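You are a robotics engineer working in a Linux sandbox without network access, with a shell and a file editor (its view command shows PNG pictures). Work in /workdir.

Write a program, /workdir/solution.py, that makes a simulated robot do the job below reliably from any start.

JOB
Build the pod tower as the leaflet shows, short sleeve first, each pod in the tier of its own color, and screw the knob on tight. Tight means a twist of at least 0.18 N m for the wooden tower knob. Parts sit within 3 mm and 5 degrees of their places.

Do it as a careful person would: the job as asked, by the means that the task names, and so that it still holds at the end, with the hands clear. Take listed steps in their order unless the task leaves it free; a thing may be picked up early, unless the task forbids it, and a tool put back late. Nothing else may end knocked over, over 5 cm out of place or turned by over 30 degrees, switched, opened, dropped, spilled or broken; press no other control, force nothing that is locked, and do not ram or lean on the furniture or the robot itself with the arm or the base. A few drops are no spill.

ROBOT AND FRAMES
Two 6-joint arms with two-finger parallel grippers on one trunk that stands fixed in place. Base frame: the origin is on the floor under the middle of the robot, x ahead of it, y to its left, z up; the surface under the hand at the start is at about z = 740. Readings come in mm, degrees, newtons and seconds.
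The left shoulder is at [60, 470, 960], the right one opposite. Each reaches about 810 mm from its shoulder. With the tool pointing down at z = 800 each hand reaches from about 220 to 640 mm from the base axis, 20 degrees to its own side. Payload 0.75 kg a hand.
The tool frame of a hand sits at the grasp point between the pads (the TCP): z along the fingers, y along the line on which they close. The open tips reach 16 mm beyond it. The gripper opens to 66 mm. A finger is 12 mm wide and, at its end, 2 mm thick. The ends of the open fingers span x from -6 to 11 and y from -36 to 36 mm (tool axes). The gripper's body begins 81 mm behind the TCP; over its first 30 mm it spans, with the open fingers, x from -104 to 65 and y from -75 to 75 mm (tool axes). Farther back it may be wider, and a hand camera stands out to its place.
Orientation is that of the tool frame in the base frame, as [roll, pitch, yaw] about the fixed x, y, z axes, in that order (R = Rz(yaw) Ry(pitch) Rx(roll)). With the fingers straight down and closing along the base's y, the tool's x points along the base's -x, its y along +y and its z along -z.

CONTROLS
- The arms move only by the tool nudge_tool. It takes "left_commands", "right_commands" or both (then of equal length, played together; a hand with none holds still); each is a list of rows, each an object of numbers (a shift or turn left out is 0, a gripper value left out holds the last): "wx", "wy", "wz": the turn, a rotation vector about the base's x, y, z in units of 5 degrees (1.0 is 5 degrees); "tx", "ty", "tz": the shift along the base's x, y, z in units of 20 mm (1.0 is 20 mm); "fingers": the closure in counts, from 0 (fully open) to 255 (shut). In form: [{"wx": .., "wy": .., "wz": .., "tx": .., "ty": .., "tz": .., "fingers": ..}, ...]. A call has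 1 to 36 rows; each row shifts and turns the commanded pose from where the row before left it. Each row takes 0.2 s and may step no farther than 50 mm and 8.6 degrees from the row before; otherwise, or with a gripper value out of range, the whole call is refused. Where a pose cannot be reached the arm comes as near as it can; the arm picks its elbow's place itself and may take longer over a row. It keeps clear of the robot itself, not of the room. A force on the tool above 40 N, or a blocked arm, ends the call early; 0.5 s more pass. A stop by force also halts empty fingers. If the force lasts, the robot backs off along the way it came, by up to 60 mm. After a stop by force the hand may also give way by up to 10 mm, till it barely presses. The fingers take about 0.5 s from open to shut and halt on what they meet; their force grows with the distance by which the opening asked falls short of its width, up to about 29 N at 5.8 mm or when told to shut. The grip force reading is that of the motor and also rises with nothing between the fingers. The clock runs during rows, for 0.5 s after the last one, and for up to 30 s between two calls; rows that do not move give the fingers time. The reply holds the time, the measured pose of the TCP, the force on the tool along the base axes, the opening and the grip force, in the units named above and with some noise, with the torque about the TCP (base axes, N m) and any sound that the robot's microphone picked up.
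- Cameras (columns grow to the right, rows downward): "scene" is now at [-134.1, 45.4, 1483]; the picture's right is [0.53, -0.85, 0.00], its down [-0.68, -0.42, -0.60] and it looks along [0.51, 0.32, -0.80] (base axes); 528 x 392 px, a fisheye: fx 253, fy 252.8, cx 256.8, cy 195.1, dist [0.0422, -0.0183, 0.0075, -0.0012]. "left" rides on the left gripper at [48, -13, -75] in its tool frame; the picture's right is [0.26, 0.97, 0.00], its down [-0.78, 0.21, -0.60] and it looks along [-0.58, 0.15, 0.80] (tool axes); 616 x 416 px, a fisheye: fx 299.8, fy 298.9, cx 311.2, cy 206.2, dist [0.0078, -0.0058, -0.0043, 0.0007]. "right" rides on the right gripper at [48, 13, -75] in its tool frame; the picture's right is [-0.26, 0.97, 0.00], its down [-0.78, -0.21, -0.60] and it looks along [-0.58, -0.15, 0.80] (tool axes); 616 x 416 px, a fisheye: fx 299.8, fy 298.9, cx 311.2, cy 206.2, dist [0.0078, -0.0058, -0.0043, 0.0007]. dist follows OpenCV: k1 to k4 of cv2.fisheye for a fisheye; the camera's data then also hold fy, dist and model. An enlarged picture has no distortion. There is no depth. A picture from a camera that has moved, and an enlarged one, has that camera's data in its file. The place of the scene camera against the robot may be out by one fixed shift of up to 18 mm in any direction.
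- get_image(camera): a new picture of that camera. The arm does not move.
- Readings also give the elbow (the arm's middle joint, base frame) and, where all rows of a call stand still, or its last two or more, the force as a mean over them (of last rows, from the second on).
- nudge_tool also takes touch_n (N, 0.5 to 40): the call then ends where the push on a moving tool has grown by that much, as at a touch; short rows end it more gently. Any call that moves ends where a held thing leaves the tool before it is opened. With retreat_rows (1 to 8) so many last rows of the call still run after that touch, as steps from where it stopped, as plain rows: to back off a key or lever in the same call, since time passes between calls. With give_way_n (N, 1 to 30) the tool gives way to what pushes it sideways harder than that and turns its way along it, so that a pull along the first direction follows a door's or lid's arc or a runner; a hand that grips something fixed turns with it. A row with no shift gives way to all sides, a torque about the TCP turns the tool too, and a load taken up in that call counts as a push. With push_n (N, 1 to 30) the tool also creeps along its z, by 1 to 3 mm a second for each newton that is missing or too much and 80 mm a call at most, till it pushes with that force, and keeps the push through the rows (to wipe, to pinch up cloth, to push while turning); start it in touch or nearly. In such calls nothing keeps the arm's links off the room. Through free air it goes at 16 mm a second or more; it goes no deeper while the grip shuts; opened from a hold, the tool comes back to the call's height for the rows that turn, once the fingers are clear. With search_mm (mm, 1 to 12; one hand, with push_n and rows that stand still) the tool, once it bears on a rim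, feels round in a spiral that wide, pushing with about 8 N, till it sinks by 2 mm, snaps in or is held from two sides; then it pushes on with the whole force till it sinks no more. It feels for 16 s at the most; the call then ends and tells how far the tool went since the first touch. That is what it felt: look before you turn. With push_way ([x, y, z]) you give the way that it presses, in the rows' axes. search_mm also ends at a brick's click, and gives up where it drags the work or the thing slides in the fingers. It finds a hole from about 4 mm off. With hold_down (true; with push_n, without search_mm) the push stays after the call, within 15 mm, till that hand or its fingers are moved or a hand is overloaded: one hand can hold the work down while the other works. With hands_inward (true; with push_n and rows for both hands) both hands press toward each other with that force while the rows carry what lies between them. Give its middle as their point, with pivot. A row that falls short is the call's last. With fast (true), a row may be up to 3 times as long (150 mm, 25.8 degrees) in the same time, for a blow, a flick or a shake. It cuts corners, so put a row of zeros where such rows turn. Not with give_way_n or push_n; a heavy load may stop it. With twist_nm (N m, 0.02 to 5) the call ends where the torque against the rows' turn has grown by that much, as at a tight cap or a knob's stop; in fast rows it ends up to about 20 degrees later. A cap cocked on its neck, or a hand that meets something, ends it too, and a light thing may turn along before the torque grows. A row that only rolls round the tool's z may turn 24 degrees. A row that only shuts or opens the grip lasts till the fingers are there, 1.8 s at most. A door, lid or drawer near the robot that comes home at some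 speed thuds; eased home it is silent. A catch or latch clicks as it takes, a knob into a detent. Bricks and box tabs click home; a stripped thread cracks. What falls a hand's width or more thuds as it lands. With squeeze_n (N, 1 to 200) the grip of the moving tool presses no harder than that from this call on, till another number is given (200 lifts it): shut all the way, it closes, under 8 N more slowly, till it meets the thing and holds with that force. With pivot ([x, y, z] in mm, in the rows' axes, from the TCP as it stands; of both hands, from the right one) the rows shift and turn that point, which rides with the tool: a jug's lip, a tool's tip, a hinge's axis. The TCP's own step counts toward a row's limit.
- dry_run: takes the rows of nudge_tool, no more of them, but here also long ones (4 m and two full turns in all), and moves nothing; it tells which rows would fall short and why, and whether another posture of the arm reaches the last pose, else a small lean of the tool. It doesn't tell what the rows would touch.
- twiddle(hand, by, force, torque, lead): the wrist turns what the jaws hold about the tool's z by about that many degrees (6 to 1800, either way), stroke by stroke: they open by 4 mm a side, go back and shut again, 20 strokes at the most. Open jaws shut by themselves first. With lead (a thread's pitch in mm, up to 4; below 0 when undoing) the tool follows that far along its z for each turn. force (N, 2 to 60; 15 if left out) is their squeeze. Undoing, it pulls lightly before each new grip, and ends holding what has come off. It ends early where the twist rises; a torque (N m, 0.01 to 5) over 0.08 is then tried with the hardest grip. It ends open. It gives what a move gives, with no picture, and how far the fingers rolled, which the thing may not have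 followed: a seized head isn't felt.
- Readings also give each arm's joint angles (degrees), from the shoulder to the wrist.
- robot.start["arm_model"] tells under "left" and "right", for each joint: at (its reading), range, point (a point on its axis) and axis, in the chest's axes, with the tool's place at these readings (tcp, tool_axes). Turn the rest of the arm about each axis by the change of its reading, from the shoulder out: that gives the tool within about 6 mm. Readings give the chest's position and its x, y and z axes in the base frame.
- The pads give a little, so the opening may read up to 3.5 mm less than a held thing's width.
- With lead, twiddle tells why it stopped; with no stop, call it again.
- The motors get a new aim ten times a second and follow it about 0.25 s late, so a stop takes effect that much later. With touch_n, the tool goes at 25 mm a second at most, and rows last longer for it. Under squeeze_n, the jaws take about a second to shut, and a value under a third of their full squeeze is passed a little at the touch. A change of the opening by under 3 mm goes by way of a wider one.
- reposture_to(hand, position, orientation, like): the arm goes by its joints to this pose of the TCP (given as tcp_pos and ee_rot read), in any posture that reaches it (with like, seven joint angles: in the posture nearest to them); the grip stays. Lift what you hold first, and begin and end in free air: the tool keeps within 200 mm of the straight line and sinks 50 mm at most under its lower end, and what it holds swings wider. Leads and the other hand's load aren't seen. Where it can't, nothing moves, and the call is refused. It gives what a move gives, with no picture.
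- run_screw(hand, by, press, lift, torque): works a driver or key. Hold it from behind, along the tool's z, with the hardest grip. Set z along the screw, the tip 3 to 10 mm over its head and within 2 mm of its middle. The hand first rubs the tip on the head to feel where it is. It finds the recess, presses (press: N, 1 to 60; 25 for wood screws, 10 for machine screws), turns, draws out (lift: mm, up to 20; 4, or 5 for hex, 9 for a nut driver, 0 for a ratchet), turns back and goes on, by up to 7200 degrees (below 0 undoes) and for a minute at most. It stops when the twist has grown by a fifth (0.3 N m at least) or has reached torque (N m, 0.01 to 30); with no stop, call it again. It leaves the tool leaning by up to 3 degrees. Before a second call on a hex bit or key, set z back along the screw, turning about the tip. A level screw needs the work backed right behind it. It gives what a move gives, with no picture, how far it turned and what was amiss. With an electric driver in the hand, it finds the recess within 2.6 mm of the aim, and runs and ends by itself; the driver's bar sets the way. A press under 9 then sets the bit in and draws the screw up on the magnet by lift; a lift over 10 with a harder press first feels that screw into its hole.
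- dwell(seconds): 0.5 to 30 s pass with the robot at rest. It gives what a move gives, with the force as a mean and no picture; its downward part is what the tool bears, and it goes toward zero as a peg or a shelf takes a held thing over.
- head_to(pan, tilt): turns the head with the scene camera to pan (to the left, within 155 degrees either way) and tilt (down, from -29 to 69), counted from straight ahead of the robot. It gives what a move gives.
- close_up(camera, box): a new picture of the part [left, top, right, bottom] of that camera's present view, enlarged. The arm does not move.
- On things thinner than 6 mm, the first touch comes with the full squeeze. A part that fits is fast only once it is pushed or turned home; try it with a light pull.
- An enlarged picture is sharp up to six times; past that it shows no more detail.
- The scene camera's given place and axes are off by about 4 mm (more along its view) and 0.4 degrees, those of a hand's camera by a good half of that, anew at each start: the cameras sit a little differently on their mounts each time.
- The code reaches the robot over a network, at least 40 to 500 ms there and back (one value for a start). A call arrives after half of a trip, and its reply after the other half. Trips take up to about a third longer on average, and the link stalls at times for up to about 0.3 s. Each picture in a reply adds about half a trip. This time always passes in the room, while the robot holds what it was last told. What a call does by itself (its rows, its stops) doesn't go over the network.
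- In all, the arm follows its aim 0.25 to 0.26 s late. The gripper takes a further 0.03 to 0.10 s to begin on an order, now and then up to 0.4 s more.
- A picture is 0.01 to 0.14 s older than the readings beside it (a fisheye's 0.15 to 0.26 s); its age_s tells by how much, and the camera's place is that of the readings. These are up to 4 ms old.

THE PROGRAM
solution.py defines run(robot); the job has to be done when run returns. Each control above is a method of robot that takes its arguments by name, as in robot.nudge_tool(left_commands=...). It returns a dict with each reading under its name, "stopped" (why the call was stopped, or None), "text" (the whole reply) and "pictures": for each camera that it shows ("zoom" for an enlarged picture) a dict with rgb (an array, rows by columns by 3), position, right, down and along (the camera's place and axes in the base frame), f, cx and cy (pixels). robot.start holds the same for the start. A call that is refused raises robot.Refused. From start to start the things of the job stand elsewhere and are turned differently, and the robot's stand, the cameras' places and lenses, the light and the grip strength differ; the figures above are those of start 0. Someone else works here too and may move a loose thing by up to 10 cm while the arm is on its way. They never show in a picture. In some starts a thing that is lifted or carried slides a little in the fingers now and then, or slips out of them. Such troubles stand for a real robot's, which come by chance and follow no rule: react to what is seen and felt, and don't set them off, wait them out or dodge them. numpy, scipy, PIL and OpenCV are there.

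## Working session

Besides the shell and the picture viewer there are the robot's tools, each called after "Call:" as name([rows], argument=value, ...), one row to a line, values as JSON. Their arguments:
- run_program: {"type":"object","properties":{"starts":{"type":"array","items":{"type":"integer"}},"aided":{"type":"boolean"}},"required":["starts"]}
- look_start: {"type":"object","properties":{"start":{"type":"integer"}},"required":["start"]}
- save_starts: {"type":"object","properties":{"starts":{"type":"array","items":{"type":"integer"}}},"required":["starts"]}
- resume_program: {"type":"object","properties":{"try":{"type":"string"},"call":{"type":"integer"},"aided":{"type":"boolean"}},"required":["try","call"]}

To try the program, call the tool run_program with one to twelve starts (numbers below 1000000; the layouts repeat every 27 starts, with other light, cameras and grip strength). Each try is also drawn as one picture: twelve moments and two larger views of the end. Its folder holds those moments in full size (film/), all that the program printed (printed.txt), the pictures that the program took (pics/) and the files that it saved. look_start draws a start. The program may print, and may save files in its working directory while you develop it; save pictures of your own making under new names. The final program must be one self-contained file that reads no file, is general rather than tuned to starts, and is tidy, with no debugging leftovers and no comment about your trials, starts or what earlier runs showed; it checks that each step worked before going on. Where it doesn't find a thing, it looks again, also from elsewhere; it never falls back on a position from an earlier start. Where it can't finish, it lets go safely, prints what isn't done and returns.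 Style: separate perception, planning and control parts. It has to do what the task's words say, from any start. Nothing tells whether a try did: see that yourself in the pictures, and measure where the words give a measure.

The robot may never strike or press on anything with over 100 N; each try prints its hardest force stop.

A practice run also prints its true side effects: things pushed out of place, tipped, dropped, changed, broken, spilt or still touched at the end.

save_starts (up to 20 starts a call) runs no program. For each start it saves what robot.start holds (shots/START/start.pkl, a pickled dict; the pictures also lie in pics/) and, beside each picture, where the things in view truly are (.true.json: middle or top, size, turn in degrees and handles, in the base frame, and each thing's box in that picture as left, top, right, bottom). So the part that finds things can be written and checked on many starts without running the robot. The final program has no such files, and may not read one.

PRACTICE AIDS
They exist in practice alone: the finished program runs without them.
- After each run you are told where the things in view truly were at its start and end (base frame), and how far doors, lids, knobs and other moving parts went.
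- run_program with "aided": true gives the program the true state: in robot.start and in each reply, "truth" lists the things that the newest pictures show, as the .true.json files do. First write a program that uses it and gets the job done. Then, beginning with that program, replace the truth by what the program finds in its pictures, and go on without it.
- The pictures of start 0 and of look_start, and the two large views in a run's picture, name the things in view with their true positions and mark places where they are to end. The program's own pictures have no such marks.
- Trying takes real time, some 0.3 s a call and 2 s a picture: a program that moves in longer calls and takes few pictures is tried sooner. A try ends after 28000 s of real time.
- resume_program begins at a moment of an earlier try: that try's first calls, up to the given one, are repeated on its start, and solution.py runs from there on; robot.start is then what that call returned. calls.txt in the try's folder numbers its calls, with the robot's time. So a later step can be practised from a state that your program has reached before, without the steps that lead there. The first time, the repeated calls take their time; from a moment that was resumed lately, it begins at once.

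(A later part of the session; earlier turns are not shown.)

```bash
cd /workdir && cat dev/src/50_plan.py
```

```text
# ======================================================================================
# Planning: room, grips, routes and places
# ======================================================================================

JOINT_LOW = np.array([-170, -100, 28, -130, 9, -170])
JOINT_HIGH = np.array([170, 69.7, 150, 130, 120, 170])
JOINT_COMFORT = np.array([20, 20, 30, 40, 28, 20])
STAND = np.array([140.0, 795.0])  # x and z of the front edge of the robot's own stand
# Points of the wrist, motor, camera and rail in the tool's frame, and how near each may come to that edge.
BULGES = np.array([[0, 0, -200, 95], [-114, 0, -110, 62], [67, 0, -90, 65], [0, 75, -92, 82], [0, -75, -92, 82]])
LIFT = 45.0  # how far a part is lifted straight up
HOVER = 17.0  # how far over the post's tip a part waits
STROKE = 160.0  # the tool rolls this far to either side when it screws

# For each sort of seat: tilts of the tool, whether the grips are makeshift, and from what cost on they are tried.
USUAL_GRIPS = [(range(-170, 181, 10), False, 0.0), (range(-175, 180, 10), False, 2.5)]
GRIP_STYLES = {"post": USUAL_GRIPS, "tier": USUAL_GRIPS, "thread": [(range(1), False, 0.0)],
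               "table": USUAL_GRIPS + [(range(-175, 181, 5), True, np.inf)]}


class Room:
    """Tells how near the gripper comes to the things on the table."""

    def __init__(self, world):
        heights = world.clutter
        for part in world.parts:
            for solid in part.shape.solids:
                corners = part.pose.to_world(solid.corners)
                top = np.round(corners[:, 2].max() - TABLE)
                if part.shape.square and part.pose.lean > 1:
                    slope = (corners[solid.corners[:, 2].argmax()] - level_points(CELL)) @ part.pose.R[:, 2]
                    top = np.minimum(top, 2 * np.ceil(slope / part.pose.R[2, 2] / 2))
                heights = np.maximum(heights, footprint(corners) * top)
        self.levels = np.unique(np.maximum(heights, 1))
        self.distances = np.stack([distance_to(heights >= level) for level in self.levels], -1)

    def gap(self, points):
        above = np.maximum(points[:, 2:] - TABLE - self.levels, 0)
        return np.sqrt((look_up(self.distances, points) ** 2 + above ** 2).min())

    def perches(self, camera, pixel, shape):
        """Places on a camera's line of sight, not hidden from it, near which such a part might rest on something."""
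        places, reach, apart = [], max(shape.height, shape.radius) / 2 + 5, max(20, shape.radius / 3)
        for point in camera.on_level(np.tile(pixel, (40, 1)), TABLE + np.linspace(205, 10, 40)):
            if min(self.gap(point[None]), point[2] - TABLE) < reach and (not places or norm(point - places[-1]) > apart):
                places.append(point)
            if not any(self.gap(near[None]) for near in point + ring(9, count=4)):
                break
        return np.array(places)

    def gaps(self, tool, opening):
        """The room round the fingers and round the gripper's body."""
        fingers = tool.to_world(FINGER_POINTS + np.sign(FINGER_POINTS) * [0, opening / 2, 0])
        body = tool.to_world(BODY_POINTS)
        return self.gap(fingers) * (fingers[:, 2].min() > TABLE + 1.5), min(self.gap(body), body[:, 2].min() - TABLE)

    def crowding(self, tools, opening):
        """The cost of passing through these poses; infinite where one of them doesn't fit."""
        worst = 0.0
        for tool in tools:
            fingers, body = self.gaps(tool, opening)
            if fingers < 2 or body < 8:
                return np.inf
            worst = max(worst, 1.5 * max(0, 1 - fingers / 9) ** 2 + 2 * max(0, 1 - body / 30) ** 2)
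        return worst

    def leeway(self, tool, opening, load=None):
        """The least room round the gripper and round a part that it holds."""
        room = min(*self.gaps(tool, opening), tool.p[2] - TABLE)
        if load is None:
            return room
        points = load.moved(tool).pose.to_world(load.shape.cloud)
        return min(room, self.gap(points), points[:, 2].min() - TABLE)


def posture_cost(q):
    """How awkward joint angles are; infinite out of reach or beyond their limits."""
    margin = np.minimum(q - JOINT_LOW, JOINT_HIGH - q)
    cost = (np.maximum(0, 1 - margin / JOINT_COMFORT) ** 2).sum(-1) + 0.3 * (q[..., 3] / 90) ** 2
    return np.where((margin >= 0).all(-1), cost, np.inf)


def first(plans):
    return next(filter(None, plans), None)


def cheapest(bounds, further_cost, limit=np.inf):
    """The index with the least sum of its bound and its further cost, and that sum."""
    best = None
    for index in np.argsort(bounds):
        if bounds[index] >= limit - 0.05:
            break
        cost = bounds[index] + further_cost(index)
        if cost < limit:
            best, limit = index, cost
    return best, np.inf if best is None else limit


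def usable(part, tools, makeshift):
    """Those poses of the tool on a part that point down with level jaws, raised clear of what the part rests on."""
    tips = tools.p[:, 2] + (tools.R[:, 2] @ lattice(FINGER[0, 1:3], [0], FINGER[0, :1]).T).min(1)
    floor = max(part.corners[:, 2].min() + 3 + part.shape.square * (TIER_PLATE + 1),
                TABLE + makeshift * (TIER_PLATE + 2.5))
    tools = tools.shifted(np.maximum(floor - tips, 0)[:, None] * UP)
    return tools[(abs(tools.R[:, 2, 1]) < (0.4 if makeshift else 0.13)) & (tools.R[:, 2, 2] < -0.45)]


def side_grips(part, tilt, makeshift=False):
    """Poses of the tool that take the part by its sides, tilted so against its axis.

    Makeshift grips get to more places: they use the very tips, may be aslant, and take a square hub by its edges.
    """
    shape = part.shape
    azimuths = np.arange(0, 360, 10 if makeshift else 90 if shape.square else 15)
    axes = np.array([tool_axes(a, tilt) for a in azimuths if not shape.square or abs(wrap(a, 90)) <= 30])
    grips = Pose([0, 0, shape.pinch + 3 * makeshift] - axes @ (TIPS if makeshift else PADS), axes)
    return usable(part, part.pose @ grips, makeshift)


def end_grips(part):
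    """Poses of the tool that take a lying part by its two ends."""
    axes = np.array([tool_axes(azimuth, 90, roll) for azimuth in range(0, 360, 6) for roll in (-90, 90)])
    return usable(part, part.pose @ Pose([0, 0, part.shape.height / 2] - axes @ PADS, axes), True)


def backed_off(tool):
    """The pose from which the hand looks at a part and then moves in on it."""
    back = np.maximum(45, (TABLE + 72 - tool.p[..., 2]) / -tool.R[..., 2, 2])
    return tool.shifted(-back[..., None] * tool.R[..., 2])


def wide_open(width):
    return min(width + 18, FULL_OPENING)


def just_open(width):
    return width + 10


@dataclass
class Seat:
    """A place for a part, the height over it from which it is lowered, and from how high it may slide home."""

    pose: Pose
    entry: float
    slide: float
    on: str
    bearer: Part = None


def tower_seats(world):
    """The seats of the leaflet's next step."""
    kind, poses = world.open_seats()
    if kind.endswith("pod"):
        tier = next(part for part in world.tower if part.kind == kind.replace("pod", "tier"))
        return [Seat(pose, POD_BODY + 22, 14, "tier", tier) for pose in poses]
    to_tip = world.tip[2] - poses[0].p[2]
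    if kind == "knob":
        return [Seat(poses[0], to_tip + HOVER, 0, "thread", world.foot)]
    return [Seat(poses[0], to_tip + HOVER, min(55, to_tip - 10), "post", world.foot)]


@dataclass
class Placing:
    """How a held part is seated: its pose there, and the height over that at which it is let go."""

    cost: float
    hand: str
    seat: Seat
    goal: Pose
    release: float


@dataclass
class Transfer:
    """How a part is taken to a seat; the grip is the tool's pose in the part's frame."""

    cost: float
    part: Part
    grip: Pose
    placing: Placing


class Planner:
    """Chooses hands, grips and routes in a given world. With some whim, it leaves the beaten track."""

    def __init__(self, world, models, whim=0):
        self.world, self.models, self.room = world, models, Room(world)
        self.whim, self.dice = min(0.4 * whim, 1.2), np.random.default_rng(whim)
        self._grips = {}

    def given(self, world):
        return Planner(world, self.models)

    def strain(self, hand, tools):
        """How awkward the poses are for the arm; infinite where it can't take them."""
        bulges = tools.p[..., None, :] + BULGES[:, :3] @ np.swapaxes(tools.R, -1, -2)
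        spare = (norm(np.maximum(bulges[..., ::2] - STAND, 0)) - BULGES[:, 3]).min(-1)
        cramped = np.where(spare > 0, np.maximum(1 - spare / 40, 0) ** 2, np.inf)
        return posture_cost(self.models[hand].joints(tools)) + cramped

    def approach_strain(self, hand, tools):
        return (self.strain(hand, tools) + self.strain(hand, backed_off(tools))) / 2

    def approach_crowding(self, part, tool):
        way = [tool.toward(backed_off(tool), share) for share in (0, 0.3, 0.6, 1)]
        return self.room.crowding(way, wide_open(held_width(part.moved(tool.inv()))))

    def release_height(self, width, tool, seat):
        """The lowest height over the seat at which the fingers can let go, and the cost of getting there."""
        best = (np.inf, None)
        for height in (0, 3, 6, 10, 14, 18, 25, 32, 40, 47, 54):
            fall = 1.4 * height / max(seat.slide, 1)
            if height <= seat.slide and fall < best[0]:
                cost = self.room.crowding([tool.shifted(height * UP)], just_open(width)) + fall
                best = min(best, (cost, height), key=lambda option: option[0])
        if best[1] is None:
            return best
        way = [tool.shifted(h * UP) for h in np.linspace(seat.entry, best[1], 4, endpoint=False)]
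        return best[0] + 0.3 * self.room.crowding(way, width), best[1]

    def release_for(self, hand, load, placing):
        """The height at which to let go of the load as it now lies in the fingers; None if that can't be done."""
        tool = placing.goal @ load.pose.inv()
        height = self.release_height(held_width(load), tool, placing.seat)[1]
        if height is None or any(np.isinf(self.strain(hand, tool.shifted(h * UP))) for h in (height, placing.seat.entry)):
            return None
        return height

    def placing(self, hand, load, seats, limit=np.inf):
        """The best way to seat a held part, or None."""
        options = [(seat, seat.pose @ Pose(R=rz(spin)) @ flip) for seat in seats for flip in load.shape.flips()
                   for spin in range(0, 360, 90 if load.shape.square else 15)]
        tools = Pose.stack([goal for _, goal in options]) @ load.pose.inv()
        bounds = sum(self.strain(hand, tools.shifted(height * UP)) for height in (seats[0].slide / 2, seats[0].entry)) / 2
        bounds[(abs(tools.R[:, 2, 1]) > 0.3) | (tools.R[:, 2, 2] > -0.4)] = np.inf
        if seats[0].on == "thread":
            bounds += np.nan_to_num(abs(self.models[hand].joints(tools)[:, 5] - STROKE * SIDE[hand])) / 60
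        releases = {}

        def further_cost(index):
            cost, releases[index] = self.release_height(held_width(load), tools[index], options[index][0])
            return cost

        index, cost = cheapest(bounds + self.whim * self.dice.random(len(bounds)), further_cost, limit)
        return None if index is None else Placing(cost, hand, *options[index], releases[index])

    def grips(self, part, tilts, makeshift):
        """For each hand and way of gripping: the least costs of its grips, the hand, the part and the tool's poses."""
        if (part, tilts, makeshift) not in self._grips:
            ways = [(0.5 * (tilt < 0), side_grips(part.at(part.pose @ flip), tilt, makeshift))
                    for tilt in tilts for flip in part.shape.flips() if abs(tilt) <= 90 or not part.shape.two_way]
            if makeshift and not part.shape.square:
                ways.append((0.5, end_grips(part)))
            groups = self._grips[part, tilts, makeshift] = []
            for (cost, tools), hand in itertools.product((way for way in ways if len(way[1].p)), HANDS):
                bounds = self.approach_strain(hand, tools) + 0.3 * self.strain(hand, tools.shifted(LIFT * UP))
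                bounds += cost + 1.5 * (tools.R[:, 2, 2] + 1) + self.whim * self.dice.random(len(bounds))
                groups.append((bounds, hand, part, tools))
        return self._grips[part, tilts, makeshift]

    def transfer(self, parts, seats, enough=0.0):
        """The best way to take one of the parts to one of the seats, or the first good enough; else None."""
        best, limit = None, np.inf
        for tilts, makeshift, wanted_above in GRIP_STYLES[seats[0].on]:
            groups = [group for part in parts if limit >= wanted_above for group in self.grips(part, tilts, makeshift)]
            for bounds, hand, part, tools in sorted(groups, key=lambda group: group[0].min()):
                index, cost = cheapest(bounds, lambda i: self.approach_crowding(part, tools[i]), limit)
                if index is not None:
                    grip = part.pose.inv() @ tools[index]
                    placing = self.placing(hand, part.at(grip.inv()), seats, limit - cost)
                    if placing:
                        limit = cost + placing.cost
                        best = Transfer(limit, part, grip, placing)
                if limit < enough:
                    return best
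        return best

    def peeks(self, hand, hover, load, lens):
        """Two poses near the hover from which the hand's camera sees the stud past its load, from different sides."""
        tip, mount, width = self.world.tip, self.models[hand].mount, load.shape.width
        stud = np.concatenate([ring(5, z, 6) for z in (0, -6, -12)]) + tip
        tools = Pose.stack([hover.shifted(shift) for rise in (12, -28) for out in (35, 60, 90, 120) for shift in ring(out, rise, 12)])
        sight = Sight(lens.at(mount), [fingers_at(Pose(), width), load])
        costs = self.strain(hand, tools) / 4 + norm(tools.p - hover.p) / 100
        for index in range(len(costs)):
            points, foot = tools[index].to_local(stud), self.world.foot.moved(tools[index].inv())
            costs[index] += 4 * np.mean(~sight.unhidden(points, foot) | ~lens.shows(sight.camera.project(points), 30))
        ways, poses = unit((tools @ mount).p - tip), []
        for _ in range(2):
            index, _ = cheapest(costs, lambda i: 0 if self.room.leeway(tools[i], width, load) > 15 else np.inf, 3.5)
            if index is not None:
                poses.append(tools[index])
                costs += 3.5 * np.maximum(0, 1 - norm(ways - ways[index]) / 0.55)
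        return poses

    def route(self, hand, start, end, opening, load=None, margin=25):
        """Joint angles to pass through, no higher up than it takes to keep clear of everything."""
        model = self.models[hand]
        ends = [model.tool(q) for q in (start, end)]
        at_ends = [self.room.leeway(tool, opening, load) for tool in ends]

        def shortfall(corners):
            worst = 0.0
            for a, b in zip(corners, corners[1:]):
                for share in np.linspace(0, 1, int(abs(b - a)[:5].max() / 2.5 + abs(b - a)[5] / 12) + 2)[1:]:
                    tool = model.tool(a + share * (b - a))
                    need = min(margin, *(room - 3 + 0.3 * norm(tool.p - e.p) for room, e in zip(at_ends, ends)))
                    worst = max(worst, need - self.room.leeway(tool, opening, load))
            return worst

        routes = []
        for level in TABLE + np.array([0, 110, 150, 190, 230, 270, 320]):
            corners = [start, raised(hand, start, level), raised(hand, end, level), end]
            routes.append((shortfall(corners), corners[1:]))
            if routes[-1][0] <= 0:
                break
        return min(routes, key=lambda option: option[0])[1]


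def raised(hand, q, level):
    """The joint angles that lift the tool to a level, drawing it in as far as its reach demands."""
    _, wrist, tool = arm_points(hand, q)
    rise, out = level - tool.p[2], (wrist - SHOULDER[hand]) * [1, 1, 0]
    if rise <= 0:
        return q
    reach = np.sqrt(max(585 ** 2 - (wrist[2] + rise - SHOULDER[hand][2]) ** 2, 0))
    higher = inverse(hand, tool.shifted(rise * UP - unit(out) * max(0, norm(out) - reach)))
    return higher if abs(higher - q)[3:].max() < 60 and higher[4] < JOINT_HIGH[4] else np.r_[higher[:3], q[3:]]


def lookouts(planner, hand, lens, points, bearings):
    """Easy postures with the arm at those bearings, the camera's places, and which of the points it shows from each."""
    model, options = planner.models[hand], []
    for bearing, out, height, tilt, twist, roll in lattice(bearings, (340, 450, 560), (120, 200, 290), (0, 20, 40),
                                                           (-35, 0, 35), (-130, -60, 0, 60, 130)):
        place = SHOULDER[hand] * [1, 1, 0] + out * rz(bearing)[:, 0] + (TABLE + height) * UP
        tool = Pose(place, tool_axes(bearing + twist, tilt, roll))
        if place[0] > 250 and planner.strain(hand, tool) < 0.6:
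            camera = lens.at(tool @ model.mount)
            pixels = camera.project(points)
            plain = (pixels[:, 1] < 0.55 * camera.size[1]) | (abs(pixels[:, 0] - camera.centre[0]) < 0.13 * camera.size[0])
            seen = camera.shows(pixels, 45) & plain & (norm(points - camera.pose.p) < 480)
            options.append((model.joints(tool), camera.pose.p, seen))
    return (np.array(column) for column in zip(*options))


def varied_lookouts(planner, hand, lens, lids):
    """Postures, each unlike those before it, from which the hand's camera sees many of the lids."""
    postures, _, seen = lookouts(planner, hand, lens, lids, heading(lids.mean(0) - SHOULDER[hand]) + np.array([-25, 0, 25]))
    scaled, counts = postures / [15, 12, 18, 22, 18, 70], seen.sum(1)
    novelty = np.where(counts >= 3, 3.0, 0.0)
    while novelty.max() > 0:
        index = (novelty * np.sqrt(counts)).argmax()
        novelty[index] = 0
        if planner.room.leeway(planner.models[hand].tool(postures[index]), FULL_OPENING) > 50:
            novelty = np.minimum(np.where(novelty == 3.0, 9.0, novelty), norm(scaled - scaled[index]))
            yield postures[index]


def searching_lookouts(planner, lenses, points, odds):
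    """Hands and postures, each showing most of the points, weighted by their odds, that those before it left out."""
    options = [(hand, *option) for hand in HANDS
               for option in zip(*lookouts(planner, hand, lenses[hand], points, -SIDE[hand] * np.arange(-10, 80, 20)))]
    eyes = np.array([eye for _, _, eye, _ in options])
    worth = np.array([seen * (eye - points)[:, 2] / np.maximum(norm(points - eye), 240) ** 3 for _, _, eye, seen in options])
    if planner.world.tower:
        tower = Solid(np.concatenate([part.corners for part in planner.world.tower]))
        beside = ~tower.hides(points, points + UP / 100, 3)
        for row, (_, _, eye, seen) in zip(worth, options):
            row[seen & beside] *= ~tower.hides(points[seen & beside], eye, -3)
    while (worth @ odds).max() > 0:
        index = (worth @ odds).argmax()
        hand, q, _, _ = options[index]
        if planner.room.leeway(planner.models[hand].tool(q), FULL_OPENING) > 35:
            odds = np.where(worth[index] > 0, 0.15 * odds, odds)
            worth *= np.minimum(0.2 + norm(eyes - eyes[index]) / 170, 1)[:, None]
            yield hand, q
        worth[index] = 0
```

```bash
cd /workdir && cat dev/src/55_site.py dev/src/45_world.py
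```

```text
# ======================================================================================
# Planning: where the tower is built, and where parts are put aside
# ======================================================================================

UPRIGHT_REACH = 550.0  # how far from its shoulder a hand can screw the knob on


@dataclass
class Site:
    """Where the foot is to stand, the parts in its way, and the hand and tool pose that drag it there."""

    pose: Pose
    swept: np.ndarray
    blockers: list
    hand: str = None
    tool: Pose = None


def present_site(world):
    return Site(world.foot.pose, footprint(world.foot.corners), [])


def spans(points):
    """The level distances from the left and the right shoulder."""
    return np.stack([norm((points - SHOULDER[hand])[..., :2]) for hand in HANDS], -1)


def drag_grip(planner, shift):
    """The cost, hand and tool pose of the best grip on the post for dragging the foot by the shift."""
    foot = planner.world.foot
    options = [(hand, tool) for tilt in (34, 42, 50, 58) for tool in side_grips(foot, tilt) for hand in HANDS]
    bounds = np.array([sum(planner.approach_strain(hand, tool.shifted(share * shift)) for share in (0, 0.5, 1.1)) / 3
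                       for hand, tool in options])
    index, cost = cheapest(bounds, lambda i: planner.approach_crowding(foot, options[i][1]))
    return (cost, None, None) if index is None else (cost, *options[index])


def choose_site(planner):
    """A site where one hand can screw the knob on and both can serve the tower, with the least to clear away."""
    world = planner.world
    foot, plate = world.foot, world.foot.pose.to_world(rounded_square(62.5, 4, 0, 16))
    places = np.r_[[foot.pose.p], lattice(range(280, 620, 15), range(-240, 241, 15), [TABLE])]
    shifts, near, far = places - foot.pose.p, spans(places).min(1), spans(places).max(1)
    moving = norm(shifts) > 0
    bounds = norm(shifts) / 250 + 1.2 * moving + (np.maximum(near - 500, 0) / 55) ** 2 + (np.maximum(far - 625, 0) / 45) ** 2
    bounds[near > UPRIGHT_REACH - 20 * moving] = np.inf
    for knob in (part for part in world.loose if part.kind == "knob"):
        bounds += 0.8 * (spans(knob.middle)[spans(places).argmin(1)] > 570)
    inland, sites = distance_to(~world.table | (world.clutter > 0)), {}

    def further_cost(index):
        swept = np.r_[plate, plate + shifts[index]]
        sides = ConvexHull(swept[:, :2]).equations
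        blockers = [part for part in world.loose
                    if moving[index] and (part.corners[:, :2] @ sides[:, :2].T + sides[:, 2]).max(1).min() < 22]
        sites[index] = Site(foot.pose.shifted(shifts[index]), footprint(swept), blockers)
        if not moving[index]:
            return 0.0
        if look_up(inland, plate + shifts[index]).min() < 30:
            return np.inf
        cost = sum(1 + 0.5 * part.shape.square for part in blockers)
        if bounds[index] + cost < best[0]:
            strain, sites[index].hand, sites[index].tool = drag_grip(planner, shifts[index])
            cost += strain / 2
            best[0] = min(best[0], bounds[index] + cost)
        return cost

    best = [np.inf]
    return sites.get(cheapest(bounds, further_cost)[0])


def free_spots(world, part, site):
    """Seats on the open table for a part, the handiest first."""
    others = world.without(part)
    taken = np.any([~world.table, world.clutter > 0, site.swept, *(footprint(p.corners) for p in others.parts)], axis=0)
    spots = lattice(range(260, 700, 20), range(-600, 601, 20), [TABLE])
    elbow_room = np.minimum(look_up(distance_to(taken), spots), look_up(distance_to(site.swept), spots) - 20) - part.shape.radius
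    near, main = spans(spots).min(1), spans(spots)[:, spans(site.pose.p).argmin()]
    behind = (spots[:, 0] > site.pose.p[0]) & (abs(spots[:, 1] - 1.3 * site.pose.p[1]) < 120)
    cost = (np.maximum(45 - elbow_room, 0) / 25) ** 2 + norm(spots - part.middle) / 700 + 1.5 * behind
    cost += (np.maximum(abs(near - 420) - 80, 0) / 70) ** 2 + np.maximum(main - 530, 0) / (20 if part.kind == "knob" else 500)
    cost[elbow_room < 14] = np.inf
    for _ in range(45):
        if np.isinf(cost).all():
            break
        spot = spots[cost.argmin()]
        cost[norm(spots - spot) < 50] = np.inf
        yield spot


def table_seats(spot, rest, drop=6):
    turns = range(0, 90, 15) if rest.lean < 5 else range(0, 360, 30)
    return [Seat(Pose(spot, rz(angle)) @ rest, LIFT, drop, "table") for angle in turns]


def readiness(planner, part, site):
    """A test of whether the part could go straight from a pose to the tower when its turn has come."""
    later = planner.given(planner.world.without(part).ahead(part.kind, site.pose))
    seats = tower_seats(later.world)
    return lambda pose: later.transfer([part.at(pose)], seats, enough=4) is not None


def plan_relay(planner, part, site):
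    """A transfer that stands the part on a free spot from which it can go to the tower."""
    ready = readiness(planner, part, site)
    for spot in free_spots(planner.world, part, site):
        seats = table_seats(spot, Pose())
        plan = planner.transfer([part], seats, 1.0)
        if plan and ready(plan.placing.seat.pose):
            return plan
        seats = [seat for seat in seats if plan and part.shape.square and ready(seat.pose)]
        if seats and (plan := planner.transfer([part], seats, 1.0)):
            return plan
    return None


def plan_standing(planner, part, site):
    """A transfer that stands the part on any free spot."""
    return first(planner.transfer([part], table_seats(spot, Pose()), 1.0) for spot in free_spots(planner.world, part, site))


def plan_laying(planner, part, site):
    """A transfer that lays a fallen part on its side in such a way that it can be stood up from there."""
    cleared = planner.given(planner.world.without(part))
    rests = sorted((rest for rest in part.shape.rests() if 5 < rest.lean < 120), key=lambda rest: rest.lean)
    for spot, rest in itertools.product(itertools.islice(free_spots(planner.world, part, site), 12), rests):
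        shoulder = SHOULDER[HANDS[spans(spot).argmin()]]
        for seat in sorted(table_seats(spot, rest, 14), key=lambda s: s.pose.R[:, 2] @ (spot - shoulder))[:5]:
            plan = planner.transfer([part], [seat], 1.0)
            if plan and cleared.transfer([part.at(seat.pose)], table_seats(spot, Pose()), 4):
                return plan
    return None


def plan_nearing(planner, part, site):
    """A transfer that takes a part which can't go straight to the tower one step nearer to that."""
    plan = plan_relay(planner, part, site) if part.pose.lean < 125 or part.shape.two_way else None
    if plan is None and 5 < part.pose.lean < 125:
        plan = plan_standing(planner, part, site)
    if plan is None and part.pose.lean > 5:
        plan = plan_laying(planner, part, site)
    return plan


def plan_moving_out(planner, part, site):
    """A transfer that takes a hemmed-in part into the open: upright, upside down, or else lying."""
    rests = sorted(part.shape.rests(), key=lambda rest: abs(wrap(rest.lean, 180)))
    spots = list(itertools.islice(free_spots(planner.world, part, site), 12))
    return first(planner.transfer([part], table_seats(spot, rest, 14), 1.0) for rest in rests for spot in spots)


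def plan_making_room(planner, part, site):
    """A transfer that takes away another loose part which keeps the part from being brought to the tower."""
    world = planner.world
    others = [other for other in world.loose if other is not part]
    for other in sorted(others, key=lambda other: norm(other.middle - part.middle) + norm(other.middle - site.pose.p)):
        freed = planner.given(world.without(other))
        plan = freed.transfer([part], tower_seats(world), 4) or plan_nearing(freed, part, site)
        if plan:
            needed = np.any([footprint(ring(part.shape.radius + 50) + p) for p in (part.middle, plan.placing.goal.p)], axis=0)
            if plan := plan_standing(planner, other, replace(site, swept=site.swept | needed)):
                return plan
    return None


def plan_setting_down(planner, hand, load, site):
    """A placing that puts a held part on a free spot: upright, or else in any way that it can rest."""
    for drop, rest in itertools.product((6, 25), sorted(load.shape.rests(), key=lambda rest: rest.lean)):
        for spot in free_spots(planner.world, load.at(Pose(site.pose.p)), site):
            if placing := planner.placing(hand, load, table_seats(spot, rest, drop)):
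                return placing
    return None

# ======================================================================================
# Perception: keeping track of what stands where
# ======================================================================================

BY_HAND = (4, 4, 2, 0.4, 0.4, 5)  # spread of a resting part's pose as a hand's camera sees it


@dataclass
class World:
    """What is known to stand on the table. The tower begins with the foot; unsure parts may be on it.

    Clutter is the height of whatever else stands there. Strangers marks where that stood at first,
    and where something was wrongly taken for a part.
    """

    table: np.ndarray
    clutter: np.ndarray
    strangers: np.ndarray
    tower: list
    loose: list
    unsure: list = ()

    @property
    def foot(self):
        return self.tower[0]

    @property
    def tip(self):
        return self.foot.pose.to_world([0, 0, POST_TOP])

    @property
    def complete(self):
        """Whether all parts are in the tower, with the knob down on the ferrule."""
        return len(self.tower) == len(ALL_KINDS) and self.tower[-1].pose.p[2] < self.tower[-2].corners[:, 2].max() + 2.5

    @property
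    def parts(self):
        return [*self.tower, *self.loose, *self.unsure]

    def without(self, part):
        return replace(self, tower=[p for p in self.tower if p is not part], loose=[p for p in self.loose if p is not part])

    def found(self, part):
        """The world with one more part: in the tower if it sits on one of the next seats, or is a knob on the stud."""
        kind, seats = self.open_seats()
        for seat in seats if part.kind == kind and part.pose.lean < 7 else ():
            off = part.pose.p - seat.p
            if norm(off[:2]) < 5 and (off[2] < 2.5 or kind == "knob"):
                seated = part.at(Pose(seat.p + (kind == "knob") * off[2] * UP, rz(part.pose.yaw)))
                return replace(self, tower=self.tower + [seated])
        return replace(self, loose=self.loose + [part])

    def skew(self, part):
        """How far a square part is turned against the foot."""
        return wrap(part.pose.yaw - self.foot.pose.yaw, 90)

    def perched(self, part):
        """Whether a loose part rests on something other than the table, or in a hole of a loose tier."""
        return (part.corners[:, 2].min() > TABLE + 4 or all(abs(part.pose.lean - r.lean) > 5 for r in part.shape.rests())
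                or any(overlap(part, other) and other.shape.square > part.shape.square for other in self.loose))

    def missing(self, held=()):
        """The kinds of the parts whose whereabouts aren't known."""
        return list((Counter(ALL_KINDS) - Counter(part.kind for part in [*self.parts, *held])).elements())

    def open_seats(self):
        """The kind of part that comes next, and its seats that are still empty."""
        for kind, bearer, seats in STEPS:
            base = next(part.pose for part in self.tower if part.kind == bearer)
            taken = [part.pose.p for part in self.tower if part.kind == kind]
            empty = [base @ seat for seat in seats if all(norm((base @ seat).p - place) > 25 for place in taken)]
            if empty:
                return kind, empty
        return None, []

    def ahead(self, kind, foot_pose):
        """The world as it will be when that kind's turn has come, with the foot at that pose."""
        world = replace(self, tower=[part.moved(foot_pose @ self.foot.pose.inv()) for part in self.tower])
        while world.open_seats()[0] not in (kind, None):
            earlier, seats = world.open_seats()
            world.tower = world.tower + [Part(earlier, seat) for seat in seats]
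            world.loose = [part for part in world.loose if part.kind != earlier]
        return world


def first_world(view, witnesses=()):
    """The world as a mosaic shows it before the work begins."""
    table = table_top(view)
    parts = find_parts(view, ALL_KINDS, distance_to(table) < 15, witnesses=witnesses)
    clutter, feet = clutter_heights(view, parts, table), [part for part in parts if part.kind == "foot"]
    return World(table, clutter, clutter > 0, feet, [part for part in parts if part not in feet])


def search_table(view, world, held, upset, spread):
    """The world with those of its missing parts added that the view shows: upright, or fallen on upset cells."""
    sight, doubtful = view.behind(world.parts), distance_to(world.strangers | ~world.table) < 15
    found = [part for part in find_parts(sight, world.missing(held), world.table & (world.clutter < 100), upset, spread)
             if not any(overlap(part, other) for other in world.parts)
             and (not look_up(doubtful, part.middle) or refit(sight, part, spread)[1] > SURE_MATCH)]
    return replace(world, tower=[p for p in found if p.kind == "foot"] or world.tower,
                   loose=world.loose + [p for p in found if p.kind != "foot"])


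def unexplained_change(earlier, later):
    """The pixels in which two mosaics differ more than the worlds do that were seen in them."""
    (before, old), (after, new) = earlier, later
    come, gone = ([p for p in a.parts if all(p.kind != q.kind or norm(p.middle - q.middle) > 12 for q in b.parts)]
                  for a, b in ((new, old), (old, new)))
    explained = after.covered_by(come, 4) | (after.covered_by(gone, 8) & bare_table(after)[1])
    return opened(after.differs(before) & ~explained, 3)


def suspect_pixels(view, change, shape):
    """Where in a mosaic such a part may lie, judging by the change and its paint; the likeliest first."""
    size = max(shape.radius, shape.height / 2)
    density = blurred(change * (1 + view.paint(shape.paint)), 0.55 * size)
    peaks = (density >= cv2.dilate(density, disc(min(1.3 * size, 50)))) & (density > 0.15)
    return np.argwhere(peaks)[np.argsort(-density[peaks]), ::-1]


def layer_of(bearer, tower):
    """A square part of the tower with the pods that it bears."""
    return [part for part in tower if part.shape.paint == bearer.shape.paint]


def turned_layers(view, parts):
    """The tower's parts, with the foot and each tier turned about the post as the view shows them."""
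    for bearer in [part for part in parts if part.shape.square]:
        layer = layer_of(bearer, parts)
        sight = view.behind(part for part in parts if part not in layer)
        motion = best_motion([sight], layer, yaws_about(bearer.pose.p, range(-8, 9)), flat_shifts(1, 1), 1.0)
        finer = fit([sight], [part.moved(motion) for part in layer], bearer.pose, (1, 1, 0.3, 1, 1, 2), (1.5, 1.2, 0.8))[0]
        spin = nudge(Pose(bearer.pose.p), [0, 0, 0, 0, 0, (finer @ motion).yaw])
        parts = [part.moved(spin) if part in layer else part for part in parts]
    return parts


def track_tower(view, tower, unsure):
    """The tower as the view shows it; as it was, if too much of it is covered."""
    base = tower[0].pose
    for (reach, step, angles), extra in itertools.product(((6, 2, [0]), (130, 5, range(-45, 46, 6))),
                                                          [list(unsure)] * bool(unsure) + [[]]):
        parts = tower + extra
        motion = best_motion([view], parts, yaws_about(base.p, angles), flat_shifts(reach, step), 0.6 * step)
        finer, share = fit([view], [part.moved(motion) for part in parts], Pose(motion.to_world(base.p)), ON_TABLE)
        if share > FAIR_MATCH:
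            parts = turned_layers(view, [part.moved(finer @ motion) for part in parts])
            finer, share = fit([view], parts, Pose(parts[0].pose.p), (2, 2, 0.01, 0.01, 0.01, 0.01), (1.2, 0.8))
            if share > GOOD_MATCH:
                return [part.at(Pose(part.pose.p + (finer.to_world(base.p) - base.p) * [1, 1, 0], rz(part.pose.yaw)))
                        for part in parts[:len(tower)]]
    return tower


def track_loose(view, world, change):
    """The loose parts that are still in their places, or may be so out of sight."""
    loose = []
    for part in world.loose:
        sight = view.behind(world.without(part).parts)
        if sight.share_in_sight(part) < 0.4:
            loose.append(part)
            continue
        seen, match = refit(sight, part)
        if match > FAIR_MATCH:
            loose.append(seen)
        elif change[view.covered_by([part])].mean() < 0.1:
            loose.append(part)
    return loose


def seating(view, world, part):
    """A part where the view shows it, on its seat or higher up, and the share of its edges that show there."""
    sight = view.behind(world.parts)
    turns = yaws_about(part.pose.p, range(-8, 9, 2) if part.shape.square else [0])
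    highest = POD_BODY if part.kind.endswith("pod") else world.tip[2] - part.pose.p[2]
    best = (part, 0.0)
    for rises in (np.zeros(1), np.arange(3, highest + 1)):
        seen = part.moved(best_motion([sight], [part], turns, rises[:, None] * UP, 1.0))
        motion, share = fit([sight], [seen], Pose(seen.middle), (0.7, 0.7, 1.2, 1, 1, 2), (1.5, 1.2, 0.8))
        if share > best[1] + 0.05:
            best = (seen.moved(motion), share)
    return best


def check_seats(view, world, held):
    """The world with those missing parts added that sit on the tower's next seats, or are stuck above them."""
    kind, seats = world.open_seats()
    matches = [seating(view, world, Part(kind, seat)) for seat in seats if kind in world.missing(held)]
    for seen, match in sorted(matches, key=lambda option: -option[1]):
        if match > GOOD_MATCH and kind in world.missing(held):
            world = world.found(seen)
    return world


def updated_world(view, earlier, world, held):
    """The world as a new mosaic shows it."""
    tower, change = world.tower and track_tower(view.behind(world.loose), world.tower, world.unsure), view.differs(earlier)
    world = replace(world, tower=tower, loose=track_loose(view, world, change), unsure=())
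    upset = distance_to(sample(opened(change, 2), view.camera.project(level_points(CELL, TABLE + 12))) > 0.5) < 20
    world = search_table(view, check_seats(view, world, held) if tower else world, held, upset, ON_TABLE)
    return replace(world, clutter=clutter_heights(view, world.parts, world.table))


def sight_part(view, part):
    """A resting part as a hand's camera sees it, and how well it matches there."""
    part = part.moved(best_motion([view], [part], [Pose()], flat_shifts(9, 1.5), 1.5))
    motion, share = fit([view], [part], Pose(part.middle), BY_HAND)
    return part.moved(motion), share * min(1.0, 0.7 + view.painted(part.moved(motion))[0])


def sight_load(view, tool, load):
    """The held part in the tool's frame, which it may have slid or swung in, and how well it matches."""
    pads, part = tool @ Pose(PADS), load.moved(tool)
    expected, options = max(view.share_in_sight(part), 0.1), []
    sides = () if held_endwise(load) else (-1, 1)
    near, far = ([(nudge(pads, [0, 0, 0, 0, side * angle, 0]), 12) for angle in angles for side in sides]
                 for angles in ((5, 10, 16, 23, 31), range(40, 91, 10)))
    spins = [(nudge(part.pose, [0, 0, 0, 0, 0, angle]), 3) for angle in range(-32, 33, 7) if load.shape.square]
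    for guesses in ([(Pose(), reach) for reach in (0, 3, 12)] + near + spins, far):
        for swing, reach in guesses:
            steps = np.arange(-reach, reach + 1.0)
            seen = part.moved(best_motion([view], [part], [swing], lattice(steps, [0], steps) @ tool.R.T, 1.0))
            motion, share = fit([view], [seen], pads, (2, 0.7, 2, 1, 4, 1), (2.0, 1.2, 0.8, 0.6))
            seen = seen.moved(motion)
            share *= min(1.0, 0.15 + view.share_in_sight(seen) / expected)
            change = norm(seen.middle - part.middle) + norm(turn_of(seen.pose.R @ part.pose.R.T))
            options.append((share - min(0.003 * change, 0.04), seen.moved(tool.inv()), share))
        if max(share for _, _, share in options) > SURE_MATCH:
            break
    return max(options, key=lambda option: option[0])[1:]


def sight_tower(views, world, bearer):
    """The motion that takes the foot or a tier to where a hand's camera sees it, and how well the tower matches."""
    motion = best_motion(views, world.tower, [Pose()], flat_shifts(6, 1.5), 1.2)
    top = Pose(motion.to_world(bearer.pose.to_world([0, 0, bearer.shape.height])))
    finer, share = fit(views, [part.moved(motion) for part in world.tower], top, (3, 3, 2, 0.5, 0.5, 1.5), (2.0, 1.5, 1.0))
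    motion, layer = finer @ motion, layer_of(bearer, world.tower)
    views = [view.behind(part.moved(motion) for part in world.tower if part not in layer) for view in views]
    finer, _ = fit(views, [part.moved(motion) for part in layer], top, (1, 1, 1, 0.3, 0.3, 1.5), (1.2, 0.8, 0.6))
    return finer @ motion, share


class Eyes:
    """Takes the pictures."""

    def __init__(self, robot):
        self.robot = robot
        self.lenses = {hand: Camera(robot.get_image(camera=hand)["pictures"][hand]) for hand in HANDS}
        self.correction = Pose()
        self.tiles = []

    def _enlarged(self, name, camera, middle, half):
        corner = np.clip(middle - half, 0, camera.size - 2 * half).astype(int).tolist()
        reply = self.robot.close_up(camera=name, box=corner + [c + 2 * half for c in corner])
        return Camera(reply["pictures"]["zoom"])

    def face_table(self):
        self.robot.head_to(pan=0, tilt=48)
        self.robot.dwell(seconds=0.5)
        self.tiles = [Camera(self.robot.get_image(camera="scene")["pictures"]["scene"])]

    def scene(self, anew=True):
        """The whole table as a mosaic of the scene camera's enlarged pictures."""
        whole = self.tiles[0]
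        if anew:
            self.tiles[1:] = [self._enlarged("scene", whole, whole.project([480, y, TABLE]), 72) for y in (-430, 0, 430)]
        return View(mosaic([tile.at(self.correction @ tile.told) for tile in self.tiles]))

    def hand(self, arm, focus=None):
        """What a hand's camera sees, enlarged about the points of focus if there are any."""
        if focus is None:
            camera = Camera(self.robot.get_image(camera=arm.hand)["pictures"][arm.hand])
        else:
            lens = self.lenses[arm.hand].at(arm.tool @ arm.model.mount)
            pixels = np.clip(lens.project(focus), 0, lens.size)
            half = int(np.clip(np.ptp(pixels, axis=0).max() / 2 + 30, 60, 150))
            camera = self._enlarged(arm.hand, lens, (pixels.min(0) + pixels.max(0)) / 2, half)
        return View(arm.model.locate(camera), [fingers_at(arm.tool, arm.opening)])
```

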